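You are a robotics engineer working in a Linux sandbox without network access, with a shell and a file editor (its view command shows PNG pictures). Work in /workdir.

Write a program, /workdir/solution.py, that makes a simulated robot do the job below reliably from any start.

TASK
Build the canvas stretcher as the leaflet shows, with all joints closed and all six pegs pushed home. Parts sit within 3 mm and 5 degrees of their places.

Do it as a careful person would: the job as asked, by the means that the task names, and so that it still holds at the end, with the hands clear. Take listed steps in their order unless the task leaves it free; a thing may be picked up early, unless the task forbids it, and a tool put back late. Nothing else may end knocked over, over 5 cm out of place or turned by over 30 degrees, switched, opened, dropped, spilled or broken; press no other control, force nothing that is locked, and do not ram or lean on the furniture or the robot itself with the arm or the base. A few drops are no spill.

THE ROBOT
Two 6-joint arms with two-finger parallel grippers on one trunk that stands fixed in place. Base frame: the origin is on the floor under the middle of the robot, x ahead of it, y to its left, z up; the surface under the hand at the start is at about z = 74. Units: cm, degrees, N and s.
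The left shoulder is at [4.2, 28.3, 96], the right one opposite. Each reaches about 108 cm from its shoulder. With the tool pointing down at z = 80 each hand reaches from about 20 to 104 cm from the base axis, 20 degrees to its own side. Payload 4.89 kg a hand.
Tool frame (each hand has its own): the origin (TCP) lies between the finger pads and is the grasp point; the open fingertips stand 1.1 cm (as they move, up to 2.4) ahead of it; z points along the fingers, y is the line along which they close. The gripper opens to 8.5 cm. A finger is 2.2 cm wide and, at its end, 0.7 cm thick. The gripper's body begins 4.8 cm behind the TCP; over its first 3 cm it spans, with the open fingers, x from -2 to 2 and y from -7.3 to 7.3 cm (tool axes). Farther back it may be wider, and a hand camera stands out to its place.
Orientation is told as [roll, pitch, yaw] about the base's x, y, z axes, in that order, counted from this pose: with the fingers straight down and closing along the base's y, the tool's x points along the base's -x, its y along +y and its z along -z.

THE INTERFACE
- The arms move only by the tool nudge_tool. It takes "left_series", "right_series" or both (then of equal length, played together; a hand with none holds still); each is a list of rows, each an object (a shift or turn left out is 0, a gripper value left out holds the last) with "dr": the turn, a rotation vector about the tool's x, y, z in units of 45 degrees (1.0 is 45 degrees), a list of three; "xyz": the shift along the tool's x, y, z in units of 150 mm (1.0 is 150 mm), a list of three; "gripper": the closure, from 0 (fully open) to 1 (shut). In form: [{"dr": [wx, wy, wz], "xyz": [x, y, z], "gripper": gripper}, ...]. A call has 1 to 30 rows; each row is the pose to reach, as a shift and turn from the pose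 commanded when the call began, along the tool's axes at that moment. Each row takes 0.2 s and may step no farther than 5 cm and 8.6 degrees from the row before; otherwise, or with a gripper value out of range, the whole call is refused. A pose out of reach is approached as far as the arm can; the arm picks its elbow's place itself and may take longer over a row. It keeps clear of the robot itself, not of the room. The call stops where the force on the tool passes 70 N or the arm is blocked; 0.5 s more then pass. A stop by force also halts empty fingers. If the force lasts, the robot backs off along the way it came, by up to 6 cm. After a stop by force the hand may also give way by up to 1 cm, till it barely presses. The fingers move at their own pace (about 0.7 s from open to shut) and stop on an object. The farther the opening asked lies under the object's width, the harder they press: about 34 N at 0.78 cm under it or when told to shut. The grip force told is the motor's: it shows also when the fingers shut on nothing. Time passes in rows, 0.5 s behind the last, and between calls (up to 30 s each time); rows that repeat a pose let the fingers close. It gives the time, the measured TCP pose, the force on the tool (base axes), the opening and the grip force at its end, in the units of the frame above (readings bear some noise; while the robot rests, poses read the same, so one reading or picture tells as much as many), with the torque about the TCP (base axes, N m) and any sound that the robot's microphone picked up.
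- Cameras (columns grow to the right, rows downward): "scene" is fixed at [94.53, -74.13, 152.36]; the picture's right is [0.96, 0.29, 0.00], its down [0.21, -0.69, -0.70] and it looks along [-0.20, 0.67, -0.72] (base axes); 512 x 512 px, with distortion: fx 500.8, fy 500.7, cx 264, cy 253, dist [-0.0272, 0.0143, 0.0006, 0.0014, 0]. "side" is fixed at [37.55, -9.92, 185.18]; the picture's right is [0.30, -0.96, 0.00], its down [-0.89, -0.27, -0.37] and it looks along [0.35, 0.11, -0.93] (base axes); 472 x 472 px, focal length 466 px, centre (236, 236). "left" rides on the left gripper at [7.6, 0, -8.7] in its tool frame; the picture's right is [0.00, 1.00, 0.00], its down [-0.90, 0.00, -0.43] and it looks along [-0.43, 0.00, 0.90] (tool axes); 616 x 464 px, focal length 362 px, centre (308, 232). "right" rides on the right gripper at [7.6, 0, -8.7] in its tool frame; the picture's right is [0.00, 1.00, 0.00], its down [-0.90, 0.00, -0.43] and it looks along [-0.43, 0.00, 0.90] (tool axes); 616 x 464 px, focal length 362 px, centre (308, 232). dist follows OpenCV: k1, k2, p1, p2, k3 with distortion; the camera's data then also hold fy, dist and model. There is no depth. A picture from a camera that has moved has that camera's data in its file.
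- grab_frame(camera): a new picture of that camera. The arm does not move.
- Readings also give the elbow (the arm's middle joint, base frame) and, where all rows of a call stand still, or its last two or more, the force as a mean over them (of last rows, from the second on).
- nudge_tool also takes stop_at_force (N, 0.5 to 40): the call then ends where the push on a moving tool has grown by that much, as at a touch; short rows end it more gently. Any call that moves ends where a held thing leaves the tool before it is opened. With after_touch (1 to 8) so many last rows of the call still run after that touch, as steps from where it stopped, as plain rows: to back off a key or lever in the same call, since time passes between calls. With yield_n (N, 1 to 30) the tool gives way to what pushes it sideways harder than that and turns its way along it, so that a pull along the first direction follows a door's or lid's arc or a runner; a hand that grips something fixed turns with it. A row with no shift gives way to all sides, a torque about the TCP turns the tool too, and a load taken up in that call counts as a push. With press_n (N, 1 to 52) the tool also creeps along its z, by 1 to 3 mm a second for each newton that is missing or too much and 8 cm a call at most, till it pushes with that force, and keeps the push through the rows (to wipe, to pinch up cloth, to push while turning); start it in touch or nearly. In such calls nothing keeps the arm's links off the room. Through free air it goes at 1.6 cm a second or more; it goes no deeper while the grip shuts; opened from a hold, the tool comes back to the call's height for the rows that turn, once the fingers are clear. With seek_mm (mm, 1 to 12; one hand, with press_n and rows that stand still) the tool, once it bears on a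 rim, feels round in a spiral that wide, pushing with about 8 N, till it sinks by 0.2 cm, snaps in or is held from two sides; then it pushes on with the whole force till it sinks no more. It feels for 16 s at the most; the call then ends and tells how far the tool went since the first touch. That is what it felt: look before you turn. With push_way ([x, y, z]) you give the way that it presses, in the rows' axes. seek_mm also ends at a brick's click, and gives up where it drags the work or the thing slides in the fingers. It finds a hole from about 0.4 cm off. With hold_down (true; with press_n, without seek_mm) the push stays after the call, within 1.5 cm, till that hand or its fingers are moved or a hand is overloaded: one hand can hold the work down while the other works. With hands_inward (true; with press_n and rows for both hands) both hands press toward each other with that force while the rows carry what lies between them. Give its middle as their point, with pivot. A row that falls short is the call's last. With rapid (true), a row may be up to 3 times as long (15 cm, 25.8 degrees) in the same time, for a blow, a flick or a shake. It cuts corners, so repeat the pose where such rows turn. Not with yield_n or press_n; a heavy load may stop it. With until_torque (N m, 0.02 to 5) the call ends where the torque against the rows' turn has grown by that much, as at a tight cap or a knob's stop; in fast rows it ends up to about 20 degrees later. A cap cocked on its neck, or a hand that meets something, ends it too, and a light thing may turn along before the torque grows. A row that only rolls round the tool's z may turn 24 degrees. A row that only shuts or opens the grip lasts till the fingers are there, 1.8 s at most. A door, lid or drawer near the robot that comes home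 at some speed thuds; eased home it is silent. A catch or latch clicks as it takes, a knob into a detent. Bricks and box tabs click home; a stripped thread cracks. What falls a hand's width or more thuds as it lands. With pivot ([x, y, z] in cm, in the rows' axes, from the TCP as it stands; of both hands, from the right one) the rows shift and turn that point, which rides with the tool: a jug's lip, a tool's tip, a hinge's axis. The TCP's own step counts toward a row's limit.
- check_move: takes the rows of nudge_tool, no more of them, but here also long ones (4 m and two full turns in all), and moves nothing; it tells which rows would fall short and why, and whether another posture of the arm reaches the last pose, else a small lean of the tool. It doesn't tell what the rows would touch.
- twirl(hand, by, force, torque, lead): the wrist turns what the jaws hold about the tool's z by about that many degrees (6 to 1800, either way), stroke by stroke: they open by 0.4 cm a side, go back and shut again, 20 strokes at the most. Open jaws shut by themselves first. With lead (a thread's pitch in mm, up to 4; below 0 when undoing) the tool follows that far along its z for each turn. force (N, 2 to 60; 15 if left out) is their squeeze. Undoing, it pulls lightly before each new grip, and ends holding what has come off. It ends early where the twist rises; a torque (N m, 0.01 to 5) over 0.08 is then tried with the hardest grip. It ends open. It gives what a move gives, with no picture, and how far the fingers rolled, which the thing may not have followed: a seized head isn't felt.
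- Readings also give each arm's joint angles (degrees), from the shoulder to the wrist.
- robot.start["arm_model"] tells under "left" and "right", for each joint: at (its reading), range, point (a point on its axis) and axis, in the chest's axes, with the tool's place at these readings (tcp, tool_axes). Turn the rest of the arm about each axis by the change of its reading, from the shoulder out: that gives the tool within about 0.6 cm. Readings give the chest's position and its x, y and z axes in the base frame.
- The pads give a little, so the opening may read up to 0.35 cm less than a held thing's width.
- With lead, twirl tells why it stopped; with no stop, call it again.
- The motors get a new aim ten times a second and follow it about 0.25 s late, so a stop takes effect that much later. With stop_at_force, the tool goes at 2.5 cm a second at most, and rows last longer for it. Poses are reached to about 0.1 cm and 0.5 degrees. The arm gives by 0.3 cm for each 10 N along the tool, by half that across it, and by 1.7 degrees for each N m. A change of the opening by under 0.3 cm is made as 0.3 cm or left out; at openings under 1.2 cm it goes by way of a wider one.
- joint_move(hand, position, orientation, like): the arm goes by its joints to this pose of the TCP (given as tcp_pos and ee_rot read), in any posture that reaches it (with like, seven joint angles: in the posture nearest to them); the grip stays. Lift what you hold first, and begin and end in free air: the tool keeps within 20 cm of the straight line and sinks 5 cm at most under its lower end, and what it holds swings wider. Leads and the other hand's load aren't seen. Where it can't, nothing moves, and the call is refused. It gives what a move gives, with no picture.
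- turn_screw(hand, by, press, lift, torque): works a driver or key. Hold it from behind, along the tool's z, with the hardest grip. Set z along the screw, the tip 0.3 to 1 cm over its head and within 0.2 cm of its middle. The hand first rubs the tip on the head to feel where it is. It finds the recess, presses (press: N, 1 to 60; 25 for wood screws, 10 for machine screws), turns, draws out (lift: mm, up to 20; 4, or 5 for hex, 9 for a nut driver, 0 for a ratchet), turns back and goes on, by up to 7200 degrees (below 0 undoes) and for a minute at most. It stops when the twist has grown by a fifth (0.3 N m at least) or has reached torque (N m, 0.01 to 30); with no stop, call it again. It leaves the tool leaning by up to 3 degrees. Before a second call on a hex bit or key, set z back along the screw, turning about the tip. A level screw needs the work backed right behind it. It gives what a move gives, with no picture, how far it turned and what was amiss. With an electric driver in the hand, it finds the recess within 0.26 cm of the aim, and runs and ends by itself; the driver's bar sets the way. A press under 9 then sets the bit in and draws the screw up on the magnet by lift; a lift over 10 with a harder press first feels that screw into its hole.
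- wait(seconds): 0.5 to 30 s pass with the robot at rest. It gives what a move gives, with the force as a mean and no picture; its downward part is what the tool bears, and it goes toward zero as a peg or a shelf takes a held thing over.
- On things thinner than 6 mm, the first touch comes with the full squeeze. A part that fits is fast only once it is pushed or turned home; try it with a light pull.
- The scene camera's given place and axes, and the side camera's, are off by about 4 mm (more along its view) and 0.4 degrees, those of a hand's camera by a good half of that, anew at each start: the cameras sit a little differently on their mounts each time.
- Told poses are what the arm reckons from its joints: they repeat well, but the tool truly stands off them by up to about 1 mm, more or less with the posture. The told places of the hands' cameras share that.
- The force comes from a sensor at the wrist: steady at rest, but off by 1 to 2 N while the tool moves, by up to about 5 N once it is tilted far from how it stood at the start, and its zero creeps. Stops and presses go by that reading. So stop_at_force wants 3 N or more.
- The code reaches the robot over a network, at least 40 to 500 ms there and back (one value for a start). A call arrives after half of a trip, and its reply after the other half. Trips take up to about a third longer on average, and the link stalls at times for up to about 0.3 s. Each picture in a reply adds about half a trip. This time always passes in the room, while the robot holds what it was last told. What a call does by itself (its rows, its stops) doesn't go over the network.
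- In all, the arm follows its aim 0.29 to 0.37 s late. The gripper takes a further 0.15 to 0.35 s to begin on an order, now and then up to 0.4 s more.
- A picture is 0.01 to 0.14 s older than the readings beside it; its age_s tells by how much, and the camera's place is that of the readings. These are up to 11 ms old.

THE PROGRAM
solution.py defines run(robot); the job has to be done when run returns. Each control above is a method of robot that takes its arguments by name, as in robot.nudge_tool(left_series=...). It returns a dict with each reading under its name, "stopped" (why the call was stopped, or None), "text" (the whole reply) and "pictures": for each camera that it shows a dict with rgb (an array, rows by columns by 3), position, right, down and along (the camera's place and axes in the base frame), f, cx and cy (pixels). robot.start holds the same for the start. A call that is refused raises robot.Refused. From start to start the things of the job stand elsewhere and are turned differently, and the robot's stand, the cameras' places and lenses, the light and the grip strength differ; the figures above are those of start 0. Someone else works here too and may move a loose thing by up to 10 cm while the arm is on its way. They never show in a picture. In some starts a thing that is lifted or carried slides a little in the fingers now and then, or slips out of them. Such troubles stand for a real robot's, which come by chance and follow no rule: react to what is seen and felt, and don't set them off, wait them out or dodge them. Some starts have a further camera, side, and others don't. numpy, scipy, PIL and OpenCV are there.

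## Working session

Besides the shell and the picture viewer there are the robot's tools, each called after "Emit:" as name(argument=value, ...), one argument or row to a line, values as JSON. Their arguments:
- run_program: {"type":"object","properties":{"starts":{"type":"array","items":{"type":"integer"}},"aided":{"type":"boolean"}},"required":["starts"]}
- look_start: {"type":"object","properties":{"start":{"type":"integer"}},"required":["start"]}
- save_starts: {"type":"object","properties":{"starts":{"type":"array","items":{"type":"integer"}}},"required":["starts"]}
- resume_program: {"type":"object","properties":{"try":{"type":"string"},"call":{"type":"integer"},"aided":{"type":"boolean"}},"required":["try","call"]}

Start 0 reads:
time: 0.0
left_tcp_pos: [60.12, 21.31, 106.93]
left_ee_rot: [0.0, 0.0, 0.0]
left_force: [0.0, 0.0, 0.0]
left_moment: [0.0, 0.0, 0.0]
left_width: 8.51
left_grip_force: 0.1
left_joint angles: [7.5, 10.5, 0.0, 89.3, 99.8, 90.0, 7.5]
left_elbow: [13.6, 40.31, 137.82]
right_tcp_pos: [69.19, -35.81, 103.3]
right_ee_rot: [-0.2, -0.1, 0.0]
right_force: [0.0, 0.0, 0.0]
right_moment: [0.0, 0.0, 0.0]
right_width: 8.51
right_grip_force: 0.1
right_joint angles: [-6.5, 19.0, 0.0, 83.9, 102.9, 90.2, -6.5]
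right_elbow: [19.8, -42.89, 136.2]
chest position: [-0.01, 0.01, 96.0]
chest axes: [[1.0, 0.0, 0.0], [0.0, 1.0, 0.0], [0.0, 0.0, 1.0]]
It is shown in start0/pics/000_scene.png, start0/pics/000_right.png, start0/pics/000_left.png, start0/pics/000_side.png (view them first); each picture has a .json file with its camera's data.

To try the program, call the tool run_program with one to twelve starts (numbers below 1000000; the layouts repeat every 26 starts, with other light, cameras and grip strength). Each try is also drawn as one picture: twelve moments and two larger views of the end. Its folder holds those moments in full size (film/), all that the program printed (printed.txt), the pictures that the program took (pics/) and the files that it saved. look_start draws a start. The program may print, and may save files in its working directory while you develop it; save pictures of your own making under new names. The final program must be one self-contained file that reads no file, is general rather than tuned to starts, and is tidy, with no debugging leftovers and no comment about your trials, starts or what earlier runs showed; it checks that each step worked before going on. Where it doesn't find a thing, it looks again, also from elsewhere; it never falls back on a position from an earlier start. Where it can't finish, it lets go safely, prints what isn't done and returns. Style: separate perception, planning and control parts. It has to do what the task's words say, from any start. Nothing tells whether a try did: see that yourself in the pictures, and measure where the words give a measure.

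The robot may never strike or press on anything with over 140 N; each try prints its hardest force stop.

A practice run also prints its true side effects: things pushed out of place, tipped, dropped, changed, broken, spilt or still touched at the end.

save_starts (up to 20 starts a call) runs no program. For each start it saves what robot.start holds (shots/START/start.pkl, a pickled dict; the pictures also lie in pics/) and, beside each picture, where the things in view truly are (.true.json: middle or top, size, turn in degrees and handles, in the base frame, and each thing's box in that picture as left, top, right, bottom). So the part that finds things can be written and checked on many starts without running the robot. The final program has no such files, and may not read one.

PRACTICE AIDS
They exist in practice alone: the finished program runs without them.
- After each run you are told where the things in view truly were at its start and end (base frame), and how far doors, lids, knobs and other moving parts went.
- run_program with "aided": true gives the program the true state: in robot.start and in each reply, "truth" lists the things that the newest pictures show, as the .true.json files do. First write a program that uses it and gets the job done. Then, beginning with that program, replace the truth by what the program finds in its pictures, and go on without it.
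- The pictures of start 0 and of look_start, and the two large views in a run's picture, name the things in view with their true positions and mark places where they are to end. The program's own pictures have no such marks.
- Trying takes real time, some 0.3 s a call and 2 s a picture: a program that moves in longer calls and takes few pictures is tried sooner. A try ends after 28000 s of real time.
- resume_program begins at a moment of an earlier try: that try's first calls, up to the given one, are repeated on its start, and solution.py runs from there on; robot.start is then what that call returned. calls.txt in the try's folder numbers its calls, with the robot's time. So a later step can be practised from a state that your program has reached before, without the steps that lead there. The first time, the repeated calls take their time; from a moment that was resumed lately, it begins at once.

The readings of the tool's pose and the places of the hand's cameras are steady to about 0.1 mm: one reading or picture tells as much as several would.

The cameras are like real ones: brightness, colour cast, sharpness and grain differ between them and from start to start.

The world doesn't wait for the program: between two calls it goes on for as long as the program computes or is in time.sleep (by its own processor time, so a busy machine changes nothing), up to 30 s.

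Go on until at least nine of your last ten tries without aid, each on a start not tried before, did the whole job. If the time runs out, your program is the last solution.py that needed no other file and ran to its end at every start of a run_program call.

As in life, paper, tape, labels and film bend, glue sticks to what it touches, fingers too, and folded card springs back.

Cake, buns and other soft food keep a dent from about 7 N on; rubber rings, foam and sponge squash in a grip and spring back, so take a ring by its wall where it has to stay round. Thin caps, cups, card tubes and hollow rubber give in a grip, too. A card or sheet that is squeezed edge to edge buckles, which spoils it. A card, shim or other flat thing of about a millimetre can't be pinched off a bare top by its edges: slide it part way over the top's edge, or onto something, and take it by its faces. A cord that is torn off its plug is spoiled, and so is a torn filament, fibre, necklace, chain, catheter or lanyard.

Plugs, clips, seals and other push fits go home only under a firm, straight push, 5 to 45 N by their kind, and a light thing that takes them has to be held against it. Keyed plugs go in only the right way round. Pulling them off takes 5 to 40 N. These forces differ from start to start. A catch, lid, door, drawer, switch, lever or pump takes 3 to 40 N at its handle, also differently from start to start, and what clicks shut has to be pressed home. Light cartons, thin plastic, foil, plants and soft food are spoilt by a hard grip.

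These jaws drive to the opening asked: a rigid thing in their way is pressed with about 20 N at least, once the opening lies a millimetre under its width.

```bash
cd /workdir; ls -laR . | head -50; cat start0/pics/*.json; nproc; free -g; python3 -c "import cv2, numpy, scipy; print(cv2.__version__, numpy.__version__, scipy.__version__)"
```

```text
.:
total 16
drwxr-xr-x  4 agent agent 4096 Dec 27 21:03 .
drwxr-xr-x 22 root  root  4096 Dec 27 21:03 ..
drwxr-xr-x  2 agent agent 4096 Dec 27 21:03 pics
drwxr-xr-x  3 agent agent 4096 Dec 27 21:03 start0

./pics:
total 8
drwxr-xr-x 2 agent agent 4096 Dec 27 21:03 .
drwxr-xr-x 4 agent agent 4096 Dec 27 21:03 ..

./start0:
total 12
drwxr-xr-x 3 agent agent 4096 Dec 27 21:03 .
drwxr-xr-x 4 agent agent 4096 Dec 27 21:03 ..
drwxr-xr-x 2 agent agent 4096 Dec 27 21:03 pics

./start0/pics:
total 1452
drwxr-xr-x 2 agent agent   4096 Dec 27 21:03 .
drwxr-xr-x 3 agent agent   4096 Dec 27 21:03 ..
-rw-r--r-- 1 agent agent    193 Jan  1  1970 000_left.json
-rw-r--r-- 1 agent agent 440688 Jan  1  1970 000_left.png
-rw-r--r-- 1 agent agent    194 Jan  1  1970 000_right.json
-rw-r--r-- 1 agent agent 338071 Jan  1  1970 000_right.png
-rw-r--r-- 1 agent agent    273 Jan  1  1970 000_scene.json
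-rw-r--r-- 1 agent agent 341836 Jan  1  1970 000_scene.png
-rw-r--r-- 1 agent agent    196 Jan  1  1970 000_side.json
-rw-r--r-- 1 agent agent 332947 Jan  1  1970 000_side.png
{"position": [52.53, 21.42, 115.52], "right": [0.0009, 1.0, 0.0003], "down": [0.9025, -0.0009, 0.4306], "along": [0.4306, -0.0002, -0.9025], "f": 362.2, "cx": 308.0, "cy": 232.0, "age_s": 0.04}{"position": [61.59, -35.72, 112.0], "right": [0.0011, 1.0, -0.0037], "down": [0.9023, 0.0007, 0.4311], "along": [0.4311, -0.0038, -0.9023], "f": 362.2, "cx": 308.0, "cy": 232.0, "age_s": 0.043}{"position": [94.53, -74.13, 152.36], "right": [0.9582, 0.2861, 0.0], "down": [0.2055, -0.6884, -0.6956], "along": [-0.199, 0.6665, -0.7184], "f": 500.8, "cx": 264.0, "cy": 253.0, "fy": 500.7, "dist": [-0.0272, 0.0143, 0.0006, 0.0014, 0], "model": "radial", "age_s": 0.094}{"position": [37.55, -9.92, 185.18], "right": [0.2955, -0.9554, 0.0], "down": [-0.8879, -0.2746, -0.3691], "along": [0.3526, 0.1091, -0.9294], "f": 465.5, "cx": 236.0, "cy": 236.0, "age_s": 0.089}2
               total        used        free      shared  buff/cache   available
Mem:               3           0           3           0           0           3
Swap:              0           0           0
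4.12.0 2.3.5 1.16.1
```

View /workdir/start0/pics/000_scene.png

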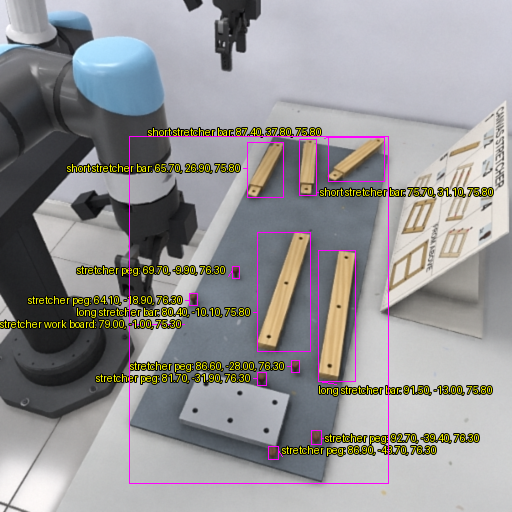

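View /workdir/start0/pics/000_right.png

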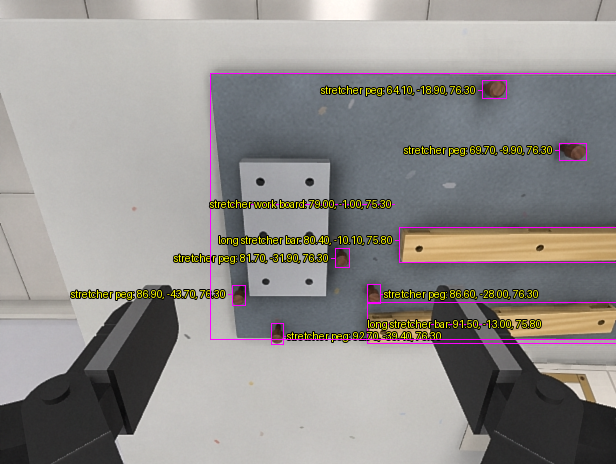

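View /workdir/start0/pics/000_left.png

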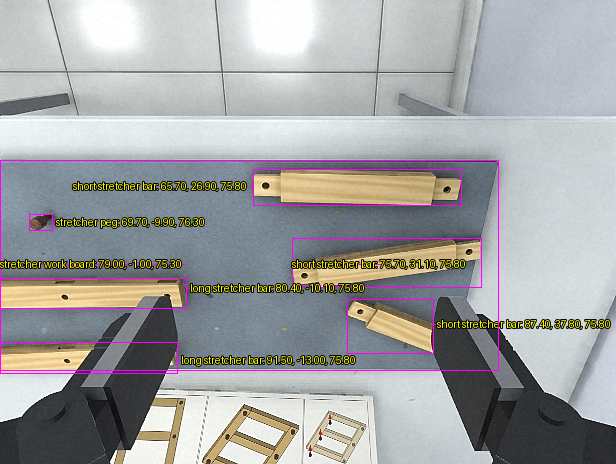

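View /workdir/start0/pics/000_side.png

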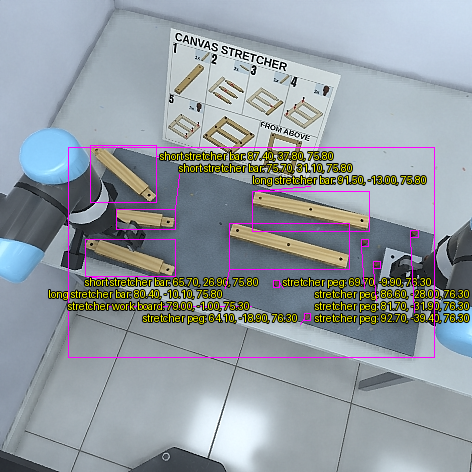

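Emit:
save_starts(
  starts=[0,1,2,3,4,5,6,7,8,9,10,11,12],
)

```text
shots/0: start.pkl, pics/000_scene.true.json, pics/000_right.true.json, pics/000_left.true.json, pics/000_side.true.json
shots/1: start.pkl, pics/000_scene.true.json, pics/000_right.true.json, pics/000_left.true.json, pics/000_side.true.json
shots/2: start.pkl, pics/000_scene.true.json, pics/000_right.true.json, pics/000_left.true.json, pics/000_side.true.json
shots/3: start.pkl, pics/000_scene.true.json, pics/000_right.true.json, pics/000_left.true.json, pics/000_side.true.json
shots/4: start.pkl, pics/000_scene.true.json, pics/000_right.true.json, pics/000_left.true.json, pics/000_side.true.json
shots/5: start.pkl, pics/000_scene.true.json, pics/000_right.true.json, pics/000_left.true.json, pics/000_side.true.json
shots/6: start.pkl, pics/000_scene.true.json, pics/000_right.true.json, pics/000_left.true.json, pics/000_side.true.json
shots/7: start.pkl, pics/000_scene.true.json, pics/000_right.true.json, pics/000_left.true.json, pics/000_side.true.json
shots/8: start.pkl, pics/000_scene.true.json, pics/000_right.true.json, pics/000_left.true.json, pics/000_side.true.json
shots/9: start.pkl, pics/000_scene.true.json, pics/000_right.true.json, pics/000_left.true.json, pics/000_side.true.json
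shots/10: start.pkl, pics/000_scene.true.json, pics/000_right.true.json, pics/000_left.true.json, pics/000_side.true.json
shots/11: start.pkl, pics/000_scene.true.json, pics/000_right.true.json, pics/000_left.true.json, pics/000_side.true.json
shots/12: start.pkl, pics/000_scene.true.json, pics/000_right.true.json, pics/000_left.true.json, pics/000_side.true.json
```

Emit:
look_start(
  start=1,
)

```text
time: 0.0
left_tcp_pos: [63.13, 20.03, 99.79]
left_ee_rot: [0.0, 0.0, 0.0]
left_force: [0.0, 0.0, 0.0]
left_moment: [0.0, 0.0, 0.0]
left_width: 8.53
left_grip_force: 0.1
left_joint angles: [8.4, 17.3, 0.0, 91.5, 108.7, 90.0, 8.4]
left_elbow: [18.38, 39.49, 136.61]
right_tcp_pos: [65.77, -41.95, 101.31]
right_ee_rot: [0.0, 0.0, 0.0]
right_force: [0.0, 0.0, 0.0]
right_moment: [0.0, 0.0, 0.0]
right_width: 8.53
right_grip_force: 0.0
right_joint angles: [-12.9, 14.7, 0.0, 92.5, 107.2, 90.0, -12.9]
right_elbow: [16.71, -43.7, 137.11]
chest position: [0.0, -0.01, 96.02]
chest axes: [[1.0, 0.0, 0.0], [0.0, 1.0, 0.0], [0.0, 0.0, 1.0]]
pictures: runs/002_start1/pics/000_scene.png, runs/002_start1/pics/000_right.png, runs/002_start1/pics/000_left.png, runs/002_start1/pics/000_side.png
```

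```bash
cd /workdir; ls shots/0/pics; cat shots/0/pics/000_scene.true.json; echo; python3 -c "
import pickle
s=pickle.load(open('shots/0/start.pkl','rb'))
for k,v in s.items():
    if k=='pictures':
        for c,p in v.items(): print(c,{a:(b if a!='rgb' else b.shape) for a,b in p.items()})
    else: print(k,v)
"
```

```text
000_left.json
000_left.png
000_left.true.json
000_right.json
000_right.png
000_right.true.json
000_scene.json
000_scene.png
000_scene.true.json
000_side.json
000_side.png
000_side.true.json
{"time_s": 0.0, "things": [{"name": "long stretcher bar", "centre": [91.5, -13.0, 75.8], "size": [3.4, 30.0, 1.8], "yaw": -177.0, "tilt": 0, "foot_top_z": [74.9, 76.7], "box": [318, 250, 355, 381]}, {"name": "short stretcher bar", "centre": [65.7, 26.9, 75.8], "size": [23.5, 3.4, 1.8], "yaw": -91.0, "tilt": 0, "foot_top_z": [74.9, 76.7], "box": [247, 142, 283, 197]}, {"name": "short stretcher bar", "centre": [75.7, 31.1, 75.8], "size": [23.5, 3.4, 1.8], "yaw": 100.0, "tilt": 0, "foot_top_z": [74.9, 76.7], "box": [299, 139, 316, 195]}, {"name": "short stretcher bar", "centre": [87.4, 37.8, 75.8], "size": [23.5, 3.4, 1.8], "yaw": 65.0, "tilt": 0, "foot_top_z": [74.9, 76.7], "box": [328, 137, 384, 181]}, {"name": "stretcher peg", "centre": [69.7, -9.9, 76.3], "size": [1.4, 1.4, 2.8], "yaw": -97.0, "tilt": 0, "foot_top_z": [74.9, 77.7], "box": [232, 266, 239, 278]}, {"name": "stretcher peg", "centre": [86.6, -28.0, 76.3], "size": [1.4, 1.4, 2.8], "yaw": 125.0, "tilt": 0, "foot_top_z": [74.9, 77.7], "box": [291, 360, 299, 372]}, {"name": "stretcher peg", "centre": [81.7, -31.9, 76.3], "size": [1.4, 1.4, 2.8], "yaw": -161.0, "tilt": 0, "foot_top_z": [74.9, 77.7], "box": [257, 372, 266, 385]}, {"name": "stretcher peg", "centre": [92.7, -39.4, 76.3], "size": [1.4, 1.4, 2.8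], "yaw": -17.0, "tilt": 0, "foot_top_z": [74.9, 77.7], "box": [311, 430, 321, 444]}, {"name": "stretcher peg", "centre": [64.1, -18.9, 76.3], "size": [1.4, 1.4, 2.8], "yaw": -145.0, "tilt": 0, "foot_top_z": [74.9, 77.7], "box": [189, 293, 197, 305]}, {"name": "stretcher peg", "centre": [86.9, -43.7, 76.3], "size": [1.4, 1.4, 2.8], "yaw": 158.0, "tilt": 0, "foot_top_z": [74.9, 77.7], "box": [268, 446, 278, 459]}, {"name": "long stretcher bar", "centre": [80.4, -10.1, 75.8], "size": [3.4, 30.0, 1.8], "yaw": -179.0, "tilt": 0, "foot_top_z": [74.9, 76.7], "box": [257, 232, 310, 351]}, {"name": "stretcher work board", "centre": [79.0, -1.0, 75.3], "size": [88.0, 32.0, 2.6], "yaw": -90.0, "tilt": 0, "foot_top_z": [74.0, 76.6], "box": [129, 136, 388, 483]}]}
stopped None
text time: 0.0
left_tcp_pos: [60.12, 21.31, 106.93]
left_ee_rot: [0.0, 0.0, 0.0]
left_force: [0.0, 0.0, 0.0]
left_moment: [0.0, 0.0, 0.0]
left_width: 8.51
left_grip_force: 0.1
left_joint angles: [7.5, 10.5, 0.0, 89.3, 99.8, 90.0, 7.5]
left_elbow: [13.6, 40.31, 137.82]
right_tcp_pos: [69.19, -35.81, 103.3]
right_ee_rot: [-0.2, -0.1, 0.0]
right_force: [0.0, 0.0, 0.0]
right_moment: [0.0, 0.0, 0.0]
right_width: 8.51
right_grip_force: 0.1
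right_joint angles: [-6.5, 19.0, 0.0, 83.9, 102.9, 90.2, -6.5]
right_elbow: [19.8, -42.89, 136.2]
chest position: [-0.01, 0.01, 96.0]
chest axes: [[1.0, 0.0, 0.0], [0.0, 1.0, 0.0], [0.0, 0.0, 1.0]]
time 0.0
left_tcp_pos [60.12, 21.31, 106.93]
left_ee_rot [0.0, 0.0, 0.0]
left_force [0.0, 0.0, 0.0]
left_moment [0.0, 0.0, 0.0]
left_width 8.51
left_grip_force 0.1
left_joint angles [7.5, 10.5, 0.0, 89.3, 99.8, 90.0, 7.5]
left_elbow [13.6, 40.31, 137.82]
right_tcp_pos [69.19, -35.81, 103.3]
right_ee_rot [-0.2, -0.1, 0.0]
right_force [0.0, 0.0, 0.0]
right_moment [0.0, 0.0, 0.0]
right_width 8.51
right_grip_force 0.1
right_joint angles [-6.5, 19.0, 0.0, 83.9, 102.9, 90.2, -6.5]
right_elbow [19.8, -42.89, 136.2]
chest position [-0.01, 0.01, 96.0]
chest axes [[1.0, 0.0, 0.0], [0.0, 1.0, 0.0], [0.0, 0.0, 1.0]]
scene {'position': array([ 94.53, -74.13, 152.36]), 'right': array([0.9582, 0.2861, 0.    ]), 'down': array([ 0.2055, -0.6884, -0.6956]), 'along': array([-0.199 ,  0.6665, -0.7184]), 'f': 500.8, 'cx': 264.0, 'cy': 253.0, 'fy': 500.7, 'dist': array([-0.0272,  0.0143,  0.0006,  0.0014,  0.    ]), 'model': 'radial', 'age_s': 0.094, 'rgb': (512, 512, 3)}
right {'position': array([ 61.59, -35.72, 112.  ]), 'right': array([ 0.0011,  1.    , -0.0037]), 'down': array([9.023e-01, 7.000e-04, 4.311e-01]), 'along': array([ 0.4311, -0.0038, -0.9023]), 'f': 362.2, 'cx': 308.0, 'cy': 232.0, 'age_s': 0.043, 'rgb': (464, 616, 3)}
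left {'position': array([ 52.53,  21.42, 115.52]), 'right': array([9.e-04, 1.e+00, 3.e-04]), 'down': array([ 9.025e-01, -9.000e-04,  4.306e-01]), 'along': array([ 4.306e-01, -2.000e-04, -9.025e-01]), 'f': 362.2, 'cx': 308.0, 'cy': 232.0, 'age_s': 0.04, 'rgb': (464, 616, 3)}
side {'position': array([ 37.55,  -9.92, 185.18]), 'right': array([ 0.2955, -0.9554,  0.    ]), 'down': array([-0.8879, -0.2746, -0.3691]), 'along': array([ 0.3526,  0.1091, -0.9294]), 'f': 465.5, 'cx': 236.0, 'cy': 236.0, 'age_s': 0.089, 'rgb': (472, 472, 3)}
arm_model {'left': {'at': [7.54, 10.48, 0.0, 89.32, 99.82, 90.0, 7.54], 'range': [[-170.0, 170.0], [-95.0, 112.0], [0.0, 0.0], [2.0, 164.0], [-66.0, 273.0], [-170.0, 170.0], [-175.0, 175.0]], 'point': [[6.0, 42.0, 0.0], [4.19, 28.32, 0.0], [4.19, 28.32, 0.0], [13.57, 40.29, 41.79], [51.87, 35.23, 35.12], [50.2, 22.64, 35.12], [60.12, 21.32, 25.12]], 'axis': [[0.0, 0.0, -1.0], [0.1311, 0.9914, 0.0], [0.0, 0.0, 0.0], [0.1311, 0.9914, 0.0], [-0.1311, -0.9914, 0.0], [0.9914, -0.1311, 0.0004], [-0.0004, 0.0001, 1.0]], 'slides': [False, False, False, False, False, False, False], 'tcp': [60.12, 21.32, 10.92], 'tool_axes': [[-1.0, -0.0001, -0.0004], [-0.0001, 1.0, -0.0001], [0.0004, -0.0001, -1.0]]}, 'right': {'at': [-6.51, 18.98, 0.0, 83.86, 102.92, 90.23, -6.51], 'range': [[-170.0, 170.0], [-95.0, 112.0], [0.0, 0.0], [2.0, 164.0], [-66.0, 273.0], [-170.0, 170.0], [-175.0, 175.0]], 'point': [[6.0, -42.0, 0.0], [7.56, -28.29, 0.0], [7.56, -28.29, 0.0], [19.82, -42.87, 40.19], [57.79, -47.2, 31.47], [59.23, -34.58, 31.47], [69.17, -35.76, 21.49]], 'axis': [[0.0, 0.0, 1.0], [0.1133, 0.9936, 0.0], [0.0, 0.0, 0.0], [0.1133, 0.9936, 0.0], [-0.1133, -0.9936, 0.0], [-0.9936, 0.1133, -0.0014], [0.0009, -0.0042, -1.0]], 'slides': [False, False, False, False, False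, False, False], 'tcp': [69.19, -35.82, 7.28], 'tool_axes': [[-1.0, -0.0001, -0.0009], [0.0, 1.0, -0.0042], [0.0009, -0.0042, -1.0]]}}
```

Emit:
save_starts(
  starts=[13,14,15,16,17,18,19,20,21,22,23,24,25],
)

```text
shots/13: start.pkl, pics/000_scene.true.json, pics/000_right.true.json, pics/000_left.true.json, pics/000_side.true.json
shots/14: start.pkl, pics/000_scene.true.json, pics/000_right.true.json, pics/000_left.true.json, pics/000_side.true.json
shots/15: start.pkl, pics/000_scene.true.json, pics/000_right.true.json, pics/000_left.true.json, pics/000_side.true.json
shots/16: start.pkl, pics/000_scene.true.json, pics/000_right.true.json, pics/000_left.true.json, pics/000_side.true.json
shots/17: start.pkl, pics/000_scene.true.json, pics/000_right.true.json, pics/000_left.true.json, pics/000_side.true.json
shots/18: start.pkl, pics/000_scene.true.json, pics/000_right.true.json, pics/000_left.true.json, pics/000_side.true.json
shots/19: start.pkl, pics/000_scene.true.json, pics/000_right.true.json, pics/000_left.true.json, pics/000_side.true.json
shots/20: start.pkl, pics/000_scene.true.json, pics/000_right.true.json, pics/000_left.true.json, pics/000_side.true.json
shots/21: start.pkl, pics/000_scene.true.json, pics/000_right.true.json, pics/000_left.true.json, pics/000_side.true.json
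shots/22: start.pkl, pics/000_scene.true.json, pics/000_right.true.json, pics/000_left.true.json, pics/000_side.true.json
shots/23: start.pkl, pics/000_scene.true.json, pics/000_right.true.json, pics/000_left.true.json, pics/000_side.true.json
shots/24: start.pkl, pics/000_scene.true.json, pics/000_right.true.json, pics/000_left.true.json, pics/000_side.true.json
shots/25: start.pkl, pics/000_scene.true.json, pics/000_right.true.json, pics/000_left.true.json, pics/000_side.true.json
```

```bash
cd /workdir; mkdir -p dev view; cat > dev/mont.py <<'E'
import pickle, numpy as np, cv2, json, glob
for grp in range(0,26,9):
    ims=[]
    for s in range(grp,min(26,grp+9)):
        st=pickle.load(open(f'shots/{s}/start.pkl','rb'))
        im=st['pictures']['scene']['rgb'].copy()
        im=cv2.resize(im,(512,512))
        cv2.putText(im,f"{s} {list(st['pictures'])}",(5,20),0,0.6,(255,0,0),2)
        ims.append(im)
    while len(ims)<9: ims.append(ims[0]*0)
    m=np.vstack([np.hstack(ims[i*3:i*3+3]) for i in range(3)])
    cv2.imwrite(f'view/m{grp}.png',m[:,:,::-1])
for s in range(26):
    st=pickle.load(open(f'shots/{s}/start.pkl','rb'))
    th={}
    for f in glob.glob(f'shots/{s}/pics/*.true.json'):
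        for t in json.load(open(f))['things']:
            th[(t['name'],tuple(t['centre']))]=t
    print(s, st['left_tcp_pos'], st['right_tcp_pos'], st['chest position'], list(st['pictures']))
    for n in ['stretcher work board','long stretcher bar','short stretcher bar','stretcher peg']:
        l=[t for k,t in sorted(th.items()) if k[0]==n]
        print('   ',n[:12],set(tuple(t['size']) for t in l),[ (t['centre'][0],t['centre'][1],int(t['yaw'])) if 'peg' not in n else tuple(t['centre'][:2]) for t in l], set((tuple(t['foot_top_z']),t['tilt']) for t in l))
    o=[t for k,t in th.items() if 'stretcher' not in k[0]]
    if o: print(o)
E
python3 dev/mont.py
```

```text
0 [60.12, 21.31, 106.93] [69.19, -35.81, 103.3] [-0.01, 0.01, 96.0] ['scene', 'right', 'left', 'side']
    stretcher wo {(88.0, 32.0, 2.6)} [(79.0, -1.0, -90)] {((74.0, 76.6), 0)}
    long stretch {(3.4, 30.0, 1.8)} [(80.4, -10.1, -179), (91.5, -13.0, -177)] {((74.9, 76.7), 0)}
    short stretc {(23.5, 3.4, 1.8)} [(65.7, 26.9, -91), (75.7, 31.1, 100), (87.4, 37.8, 65)] {((74.9, 76.7), 0)}
    stretcher pe {(1.4, 1.4, 2.8)} [(64.1, -18.9), (69.7, -9.9), (81.7, -31.9), (86.6, -28.0), (86.9, -43.7), (92.7, -39.4)] {((74.9, 77.7), 0)}
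1 [63.13, 20.03, 99.79] [65.77, -41.95, 101.31] [0.0, -0.01, 96.02] ['scene', 'right', 'left', 'side']
    stretcher wo {(88.0, 32.0, 2.6)} [(79.0, -1.0, -90)] {((74.0, 76.6), 0)}
    long stretch {(3.4, 30.0, 1.8)} [(71.6, -3.5, 8), (79.0, -25.0, -90)] {((74.9, 76.7), 0)}
    short stretc {(23.5, 3.4, 1.8)} [(66.1, 31.4, -80), (81.1, 36.0, -92), (93.7, 31.5, -88)] {((74.9, 76.7), 0)}
    stretcher pe {(1.4, 1.4, 2.8)} [(63.2, -38.5), (64.4, -18.5), (66.6, -41.3), (68.0, -34.4), (75.5, -28.8), (86.7, -31.2)] {((74.9, 77.7), 0)}
2 [55.1, 10.25, 103.18] [57.92, -39.07, 105.01] [0.0, -0.02, 96.0] ['scene', 'right', 'left', 'side']
    stretcher wo {(88.0, 32.0, 2.6)} [(79.0, -1.0, -90)] {((74.0, 76.6), 0)}
    long stretch {(3.4, 30.0, 1.8)} [(79.0, -25.0, -90), (79.4, -2.6, 15)] {((74.9, 76.7), 0)}
    short stretc {(23.5, 3.4, 1.8)} [(79.0, 29.0, -90), (86.7, 33.8, 88), (94.3, 32.7, 87)] {((74.9, 76.7), 0)}
    stretcher pe {(1.4, 1.4, 2.8)} [(66.4, -35.7), (77.3, -31.5), (88.5, -44.1), (89.0, -14.0), (91.9, -40.2), (93.3, -43.0)] {((74.9, 77.7), 0)}
3 [62.62, 19.15, 100.32] [49.54, -26.17, 105.65] [-0.0, 0.02, 95.99] ['scene', 'right', 'left', 'side']
    stretcher wo {(88.0, 32.0, 2.6)} [(79.0, -1.0, -90)] {((74.0, 76.6), 0)}
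    long stretch {(3.4, 30.0, 1.8)} [(78.4, -7.7, 54), (79.0, 10.0, -90)] {((74.9, 76.7), 0)}
    short stretc {(23.5, 3.4, 1.8)} [(69.0, 29.0, -90), (79.0, 29.0, -90), (86.8, 33.0, 98)] {((74.9, 76.7), 0)}
    stretcher pe {(1.4, 1.4, 2.8)} [(63.7, -33.8), (69.8, -34.5), (80.0, -44.2), (82.8, -22.2), (92.1, -29.7), (93.2, -21.6)] {((74.9, 77.7), 0)}
4 [54.43, 13.35, 104.49] [61.92, -41.38, 102.84] [-0.0, 0.0, 96.01] ['scene', 'right', 'left', 'side']
    stretcher wo set() [] set()
    long stretch {(3.4, 30.0, 1.8)} [(82.2, -2.4, 29), (84.0, -25.0, -90)] {((74.9, 76.7), 0)}
    short stretc {(23.5, 3.4, 1.8)} [(68.8, 21.5, -91), (78.6, 30.0, -88), (97.5, 32.4, -122)] {((74.9, 76.7), 0)}
    stretcher pe {(1.4, 1.4, 2.8)} [(70.9, -9.9), (74.9, -41.0), (86.2, -29.1), (87.5, -48.9), (94.3, -51.3), (95.9, -31.4)] {((74.9, 77.7), 0), ((74.0, 75.4), 90), ((73.8, 75.6), 90)}
5 [54.82, 11.76, 107.51] [56.63, -41.69, 100.09] [0.01, -0.0, 96.01] ['scene', 'right', 'left', 'side']
    stretcher wo set() [] set()
    long stretch {(3.4, 30.0, 1.8)} [(73.4, -7.8, 110), (79.0, -30.0, -90)] {((74.9, 76.7), 0)}
    short stretc {(23.5, 3.4, 1.8)} [(69.0, 24.0, -90), (78.1, 21.7, -69), (94.2, 34.4, -64)] {((74.9, 76.7), 0)}
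    stretcher pe {(1.4, 1.4, 2.8)} [(67.9, -25.1), (69.5, -46.2), (81.2, -51.0), (91.1, -26.2), (92.8, -11.5), (95.6, -36.4)] {((74.9, 77.7), 0), ((74.0, 76.8), 0)}
6 [59.42, 22.98, 105.89] [58.71, -37.45, 106.11] [-0.0, 0.0, 95.99] ['scene', 'right', 'left', 'side']
    stretcher wo set() [] set()
    long stretch {(3.4, 30.0, 1.8)} [(73.9, 8.9, -103), (86.7, -17.1, -1)] {((74.9, 76.7), 0)}
    short stretc {(23.5, 3.4, 1.8)} [(71.9, 29.5, 83), (80.1, 34.7, 90), (94.7, 23.1, -90)] {((74.9, 76.7), 0)}
    stretcher pe {(1.4, 1.4, 2.8)} [(67.7, -18.7), (72.2, -28.1), (72.7, -15.3), (79.5, -6.6), (80.0, -10.7), (92.7, -37.7)] {((74.9, 77.7), 0)}
7 [60.72, 13.35, 109.08] [47.85, -35.24, 109.19] [0.01, 0.0, 96.02] ['scene', 'right', 'left', 'side']
    stretcher wo set() [] set()
    long stretch {(3.4, 30.0, 1.8)} [(74.3, 2.7, 78), (79.0, -30.0, -90)] {((74.9, 76.7), 0)}
    short stretc {(23.5, 3.4, 1.8)} [(64.4, 20.8, -102), (79.9, 27.7, -90), (90.1, 31.4, 65)] {((74.9, 76.7), 0)}
    stretcher pe {(1.4, 1.4, 2.8)} [(64.0, -24.6), (73.1, -19.5), (77.6, -13.4), (81.1, -15.8), (90.9, -33.7), (93.2, -49.3)] {((74.9, 77.7), 0)}
8 [59.3, 16.32, 100.59] [59.57, -27.03, 99.01] [-0.01, 0.0, 96.0] ['scene', 'right', 'left', 'side']
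    stretcher wo {(88.0, 32.0, 2.6)} [(79.0, -1.0, -90)] {((74.0, 76.6), 0)}
    long stretch {(3.4, 30.0, 1.8)} [(73.2, -12.8, 50), (79.0, 10.0, -90)] {((74.9, 76.7), 0)}
    short stretc {(23.5, 3.4, 1.8)} [(67.2, 27.0, -119), (79.0, 29.0, -90), (88.5, 37.9, -99)] {((74.9, 76.7), 0)}
    stretcher pe {(1.4, 1.4, 2.8)} [(63.9, -29.9), (77.3, -28.9), (91.8, -31.6), (92.4, -10.0), (94.8, -14.2), (95.9, -26.7)] {((74.9, 77.7), 0), ((74.0, 76.8), 0)}
9 [52.57, 19.38, 100.92] [51.46, -34.68, 108.79] [-0.02, -0.0, 96.01] ['scene', 'right', 'left', 'side']
    stretcher wo {(88.0, 32.0, 2.6)} [(79.0, -1.0, -90)] {((74.0, 76.6), 0)}
    long stretch {(3.4, 30.0, 1.8)} [(73.5, -7.9, 69), (79.0, 10.0, -90)] {((74.9, 76.7), 0)}
    short stretc {(23.5, 3.4, 1.8)} [(62.1, 30.0, -90), (77.9, 32.1, -82), (92.7, 35.6, 47)] {((74.9, 76.7), 0), ((74.0, 77.0), 24)}
    stretcher pe {(1.4, 1.4, 2.8)} [(66.7, -19.2), (70.0, -30.6), (74.3, -30.4), (89.5, -35.4), (90.1, -44.1), (93.6, -40.1)] {((74.9, 77.7), 0)}
10 [46.57, -8.91, 104.98] [14.67, -79.01, 99.25] [0.0, -0.01, 96.01] ['scene', 'right', 'left', 'side']
    stretcher wo set() [] set()
    long stretch {(3.4, 30.0, 1.8)} [(38.7, -68.9, -152), (61.5, -48.8, -111)] {((74.9, 76.7), 0)}
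    short stretc {(23.5, 3.4, 1.8)} [(78.7, -20.3, -147), (79.9, -31.8, -135), (88.8, -35.7, -139)] {((74.9, 76.7), 0)}
    stretcher pe {(1.4, 1.4, 2.8)} [(21.5, -70.8), (28.8, -70.5), (39.3, -52.9), (41.0, -59.0), (44.3, -53.7), (45.7, -61.2)] {((74.9, 77.7), 0)}
11 [52.59, 19.36, 99.56] [62.96, -33.06, 104.86] [0.01, 0.02, 96.0] ['scene', 'right', 'left', 'side']
    stretcher wo {(88.0, 32.0, 2.6)} [(79.0, -1.0, -90)] {((74.0, 76.6), 0)}
    long stretch {(3.4, 30.0, 1.8)} [(79.0, -25.0, -90), (79.0, 10.0, -90)] {((74.9, 76.7), 0)}
    short stretc {(23.5, 3.4, 1.8)} [(70.5, -0.1, 18), (81.0, 32.1, 102), (89.0, 29.0, -90)] {((74.9, 76.7), 0)}
    stretcher pe {(1.4, 1.4, 2.8)} [(66.5, -39.1), (73.5, -18.1), (73.7, -29.6), (84.8, -19.1), (87.2, -28.7), (94.3, -20.1)] {((74.9, 77.7), 0), ((74.9, 77.7), 180)}
12 [55.87, 4.59, 101.96] [53.18, -48.12, 107.38] [0.01, -0.0, 96.0] ['scene', 'right', 'left', 'side']
    stretcher wo {(88.0, 32.0, 2.6)} [(84.0, -6.0, -90)] {((74.0, 76.6), 0)}
    long stretch {(3.4, 30.0, 1.8)} [(85.0, -23.1, -114), (94.4, -35.5, 94)] {((74.9, 76.7), 0)}
    short stretc {(23.5, 3.4, 1.8)} [(69.7, -0.1, 83), (87.3, 8.7, -91), (94.4, 33.7, -131)] {((74.9, 76.7), 0)}
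    stretcher pe {(1.4, 1.4, 2.8)} [(67.2, -26.2), (69.7, -49.1), (70.1, -36.6), (73.9, -35.3), (81.2, -57.6), (93.5, -40.5)] {((74.0, 76.8), 0), ((74.9, 77.7), 0), ((73.8, 75.6), 90)}
13 [55.01, 10.67, 101.06] [60.55, -43.65, 101.95] [-0.0, 0.01, 96.01] ['scene', 'right', 'left', 'side']
    stretcher wo {(88.0, 32.0, 2.6)} [(79.0, -6.0, -90)] {((74.0, 76.6), 0)}
    long stretch {(3.4, 30.0, 1.8)} [(79.0, 5.0, -90), (85.9, -16.1, 9)] {((74.9, 76.7), 0)}
    short stretc {(23.5, 3.4, 1.8)} [(66.3, 32.5, 100), (79.3, 30.3, -85), (94.0, 29.0, -55)] {((74.9, 76.7), 0)}
    stretcher pe {(1.4, 1.4, 2.8)} [(65.6, -14.1), (67.3, -40.8), (68.5, -17.1), (74.4, -26.1), (79.3, -21.3), (80.1, -34.5)] {((74.9, 77.7), 0)}
14 [54.96, 11.23, 105.32] [61.14, -40.46, 100.31] [-0.01, 0.01, 95.98] ['scene', 'right', 'left', 'side']
    stretcher wo {(88.0, 32.0, 2.6)} [(79.0, -1.0, -90)] {((74.0, 76.6), 0)}
    long stretch {(3.4, 30.0, 1.8)} [(65.7, -37.3, -179), (81.0, 6.4, -117)] {((74.9, 76.7), 0)}
    short stretc {(23.5, 3.4, 1.8)} [(61.9, 26.3, -90), (79.0, 29.0, -90), (86.4, 30.3, 98)] {((74.9, 76.7), 0), ((74.0, 76.9), 21)}
    stretcher pe {(1.4, 1.4, 2.8)} [(73.2, -29.5), (80.5, -19.7), (83.6, -44.0), (87.2, -10.2), (91.5, -37.5), (93.9, -17.2)] {((74.9, 77.7), 0)}
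15 [54.75, 11.99, 102.47] [52.6, -36.33, 100.37] [-0.02, -0.03, 96.0] ['scene', 'right', 'left', 'side']
    stretcher wo {(88.0, 32.0, 2.6)} [(79.0, -6.0, -90)] {((74.0, 76.6), 0)}
    long stretch {(3.4, 30.0, 1.8)} [(71.5, -3.5, -3), (89.6, -42.1, -3)] {((74.9, 76.7), 0)}
    short stretc {(23.5, 3.4, 1.8)} [(70.6, 30.3, -117), (82.2, 27.4, -95), (89.0, 24.0, -90)] {((74.9, 76.7), 0)}
    stretcher pe {(1.4, 1.4, 2.8)} [(64.0, -36.2), (64.5, -25.3), (68.5, -26.0), (69.7, -20.7), (77.9, -53.1), (79.0, -16.7)] {((74.9, 77.7), 0), ((73.8, 75.6), 90)}
16 [53.11, 17.66, 108.93] [50.78, -23.78, 107.97] [0.01, 0.01, 96.02] ['scene', 'right', 'left', 'side']
    stretcher wo set() [] set()
    long stretch {(3.4, 30.0, 1.8)} [(78.3, 3.0, 116), (79.0, -25.0, -90)] {((74.9, 76.7), 0)}
    short stretc {(23.5, 3.4, 1.8)} [(69.0, 29.0, -90), (78.3, 35.2, 95), (86.9, 26.3, 104)] {((74.9, 76.7), 0)}
    stretcher pe {(1.4, 1.4, 2.8)} [(64.0, -40.4), (64.3, -43.8), (65.3, -34.9), (78.4, -14.9), (91.3, -8.5), (92.4, -43.4)] {((74.9, 77.7), 0)}
17 [66.97, 30.17, 107.86] [62.83, -35.18, 102.93] [0.01, 0.0, 96.02] ['scene', 'right', 'left', 'side']
    stretcher wo set() [] set()
    long stretch {(3.4, 30.0, 1.8)} [(79.0, 10.0, -90), (79.2, -2.5, 67)] {((74.9, 76.7), 0)}
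    short stretc {(23.5, 3.4, 1.8)} [(73.1, 31.1, -89), (80.9, 30.2, 86), (93.1, 36.6, -104)] {((74.9, 76.7), 0)}
    stretcher pe {(1.4, 1.4, 2.8)} [(62.1, -12.5), (72.1, -21.4), (79.2, -15.6), (85.8, -17.2), (91.7, -26.1), (94.8, -37.4)] {((74.0, 76.8), 0), ((74.9, 77.7), 0)}
18 [54.12, 14.67, 100.48] [53.49, -32.51, 102.72] [0.0, -0.02, 95.99] ['scene', 'right', 'left', 'side']
    stretcher wo {(88.0, 32.0, 2.6)} [(79.0, -6.0, -90)] {((74.0, 76.6), 0)}
    long stretch {(3.4, 30.0, 1.8)} [(79.0, -30.0, -90), (90.8, -7.4, 179)] {((74.9, 76.7), 0)}
    short stretc {(23.5, 3.4, 1.8)} [(64.8, 24.5, -94), (78.8, 29.1, -107), (83.7, 0.6, -85)] {((74.9, 76.7), 0)}
    stretcher pe {(1.4, 1.4, 2.8)} [(65.1, -38.1), (74.3, -13.3), (77.5, -13.8), (78.6, -49.2), (88.1, -39.0), (93.3, -48.3)] {((74.9, 77.7), 0)}
19 [67.85, 23.03, 99.97] [54.78, -24.57, 103.93] [-0.0, -0.01, 96.0] ['scene', 'right', 'left', 'side']
    stretcher wo {(88.0, 32.0, 2.6)} [(89.0, -1.0, -90)] {((74.0, 76.6), 0)}
    long stretch {(3.4, 30.0, 1.8)} [(88.7, -0.7, 58), (89.0, -25.0, -90)] {((74.9, 76.7), 0)}
    short stretc {(23.5, 3.4, 1.8)} [(79.0, 29.0, -90), (90.9, 32.1, 101), (103.1, 27.1, 93)] {((74.9, 76.7), 0)}
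    stretcher pe {(1.4, 1.4, 2.8)} [(73.5, -33.8), (75.1, -42.1), (83.1, -17.8), (85.3, -13.5), (91.2, -13.7), (97.1, -33.1)] {((74.9, 77.7), 0), ((74.9, 77.8), 3)}
20 [58.03, 14.87, 106.48] [56.01, -32.89, 102.03] [0.01, -0.0, 96.0] ['scene', 'right', 'left', 'side']
    stretcher wo {(88.0, 32.0, 2.6)} [(79.0, -1.0, -90)] {((74.0, 76.6), 0)}
    long stretch {(3.4, 30.0, 1.8)} [(79.0, -25.0, -90), (86.9, -2.2, -163)] {((74.9, 76.7), 0)}
    short stretc {(23.5, 3.4, 1.8)} [(63.4, 15.2, 93), (78.7, 38.7, 89), (93.5, 33.2, -37)] {((74.9, 76.7), 0)}
    stretcher pe {(1.4, 1.4, 2.8)} [(68.3, -14.2), (68.9, -18.1), (69.3, -32.3), (78.1, -30.2), (81.1, -44.4), (94.4, -33.2)] {((74.9, 77.7), 0)}
21 [53.15, 17.78, 109.43] [54.68, -27.2, 99.73] [-0.01, 0.0, 96.0] ['scene', 'right', 'left', 'side']
    stretcher wo {(88.0, 32.0, 2.6)} [(84.0, -1.0, -90)] {((74.0, 76.6), 0)}
    long stretch {(3.4, 30.0, 1.8)} [(84.0, -25.0, -90), (88.3, 0.0, 49)] {((74.9, 76.7), 0)}
    short stretc {(23.5, 3.4, 1.8)} [(77.0, 26.3, 89), (83.7, 36.0, 92), (94.0, 29.0, -90)] {((74.9, 76.7), 0)}
    stretcher pe {(1.4, 1.4, 2.8)} [(69.6, -20.0), (70.5, -10.9), (72.0, -41.8), (72.4, -15.1), (75.4, -17.7), (85.8, -14.9)] {((74.9, 77.7), 0), ((74.9, 77.7), 180)}
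22 [66.88, 31.74, 102.57] [64.86, -30.95, 100.9] [0.01, 0.0, 96.0] ['scene', 'right', 'left', 'side']
    stretcher wo {(88.0, 32.0, 2.6)} [(79.0, -1.0, -90)] {((74.0, 76.6), 0)}
    long stretch {(3.4, 30.0, 1.8)} [(79.0, 10.0, -90), (81.4, -1.2, -95)] {((74.9, 76.7), 0)}
    short stretc {(23.5, 3.4, 1.8)} [(67.8, 38.4, 81), (74.9, 31.0, 87), (89.1, 36.5, -114)] {((74.9, 76.7), 0)}
    stretcher pe {(1.4, 1.4, 2.8)} [(73.3, -15.8), (76.9, -13.6), (78.4, -19.2), (79.6, -44.9), (85.9, -19.0), (93.0, -21.5)] {((74.9, 77.7), 0)}
23 [65.29, 18.86, 100.65] [67.12, -36.55, 105.89] [-0.01, 0.02, 96.01] ['scene', 'right', 'left', 'side']
    stretcher wo {(88.0, 32.0, 2.6)} [(79.0, -1.0, -90)] {((74.0, 76.6), 0)}
    long stretch {(3.4, 30.0, 1.8)} [(79.0, -25.0, -90), (81.0, 4.1, -98)] {((74.9, 76.7), 0)}
    short stretc {(23.5, 3.4, 1.8)} [(65.2, 31.9, 70), (79.1, 23.8, 80), (90.8, 37.5, -98)] {((74.9, 76.7), 0)}
    stretcher pe {(1.4, 1.4, 2.8)} [(62.1, -18.8), (73.7, -11.0), (78.9, -19.4), (81.7, -28.9), (87.9, -29.1), (87.9, -9.8)] {((74.0, 76.8), 0), ((74.9, 77.7), 0)}
24 [63.45, 9.56, 101.17] [64.12, -35.67, 105.74] [-0.01, -0.01, 95.97] ['scene', 'right', 'left', 'side']
    stretcher wo {(88.0, 32.0, 2.6)} [(79.0, -6.0, -90)] {((74.0, 76.6), 0)}
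    long stretch {(3.4, 30.0, 1.8)} [(70.8, -6.1, -9), (81.3, -33.0, -96)] {((74.9, 76.7), 0)}
    short stretc {(23.5, 3.4, 1.8)} [(66.9, 29.7, -52), (79.0, 24.0, -90), (89.5, 7.5, -77)] {((74.9, 76.7), 0)}
    stretcher pe {(1.4, 1.4, 2.8)} [(70.1, -48.6), (78.3, -48.4), (80.1, -15.8), (89.3, -46.4), (91.1, -20.0), (95.9, -42.5)] {((74.9, 77.7), 0), ((74.0, 76.8), 0)}
25 [55.71, 6.48, 107.46] [60.67, -52.49, 106.89] [0.0, -0.01, 96.0] ['scene', 'right', 'left', 'side']
    stretcher wo {(88.0, 32.0, 2.6)} [(79.0, -1.0, -90)] {((74.0, 76.6), 0)}
    long stretch {(3.4, 30.0, 1.8)} [(76.0, -6.9, 31), (89.4, -40.7, 166)] {((74.9, 76.7), 0)}
    short stretc {(23.5, 3.4, 1.8)} [(65.9, 37.7, 96), (79.0, 29.0, -90), (89.5, 33.6, -78)] {((74.9, 76.7), 0)}
    stretcher pe {(1.4, 1.4, 2.8)} [(67.8, -24.8), (69.0, -33.6), (70.0, -41.8), (70.9, -29.4), (72.2, -45.7), (90.2, -12.1)] {((74.9, 77.7), 0), ((74.0, 76.8), 0)}
```

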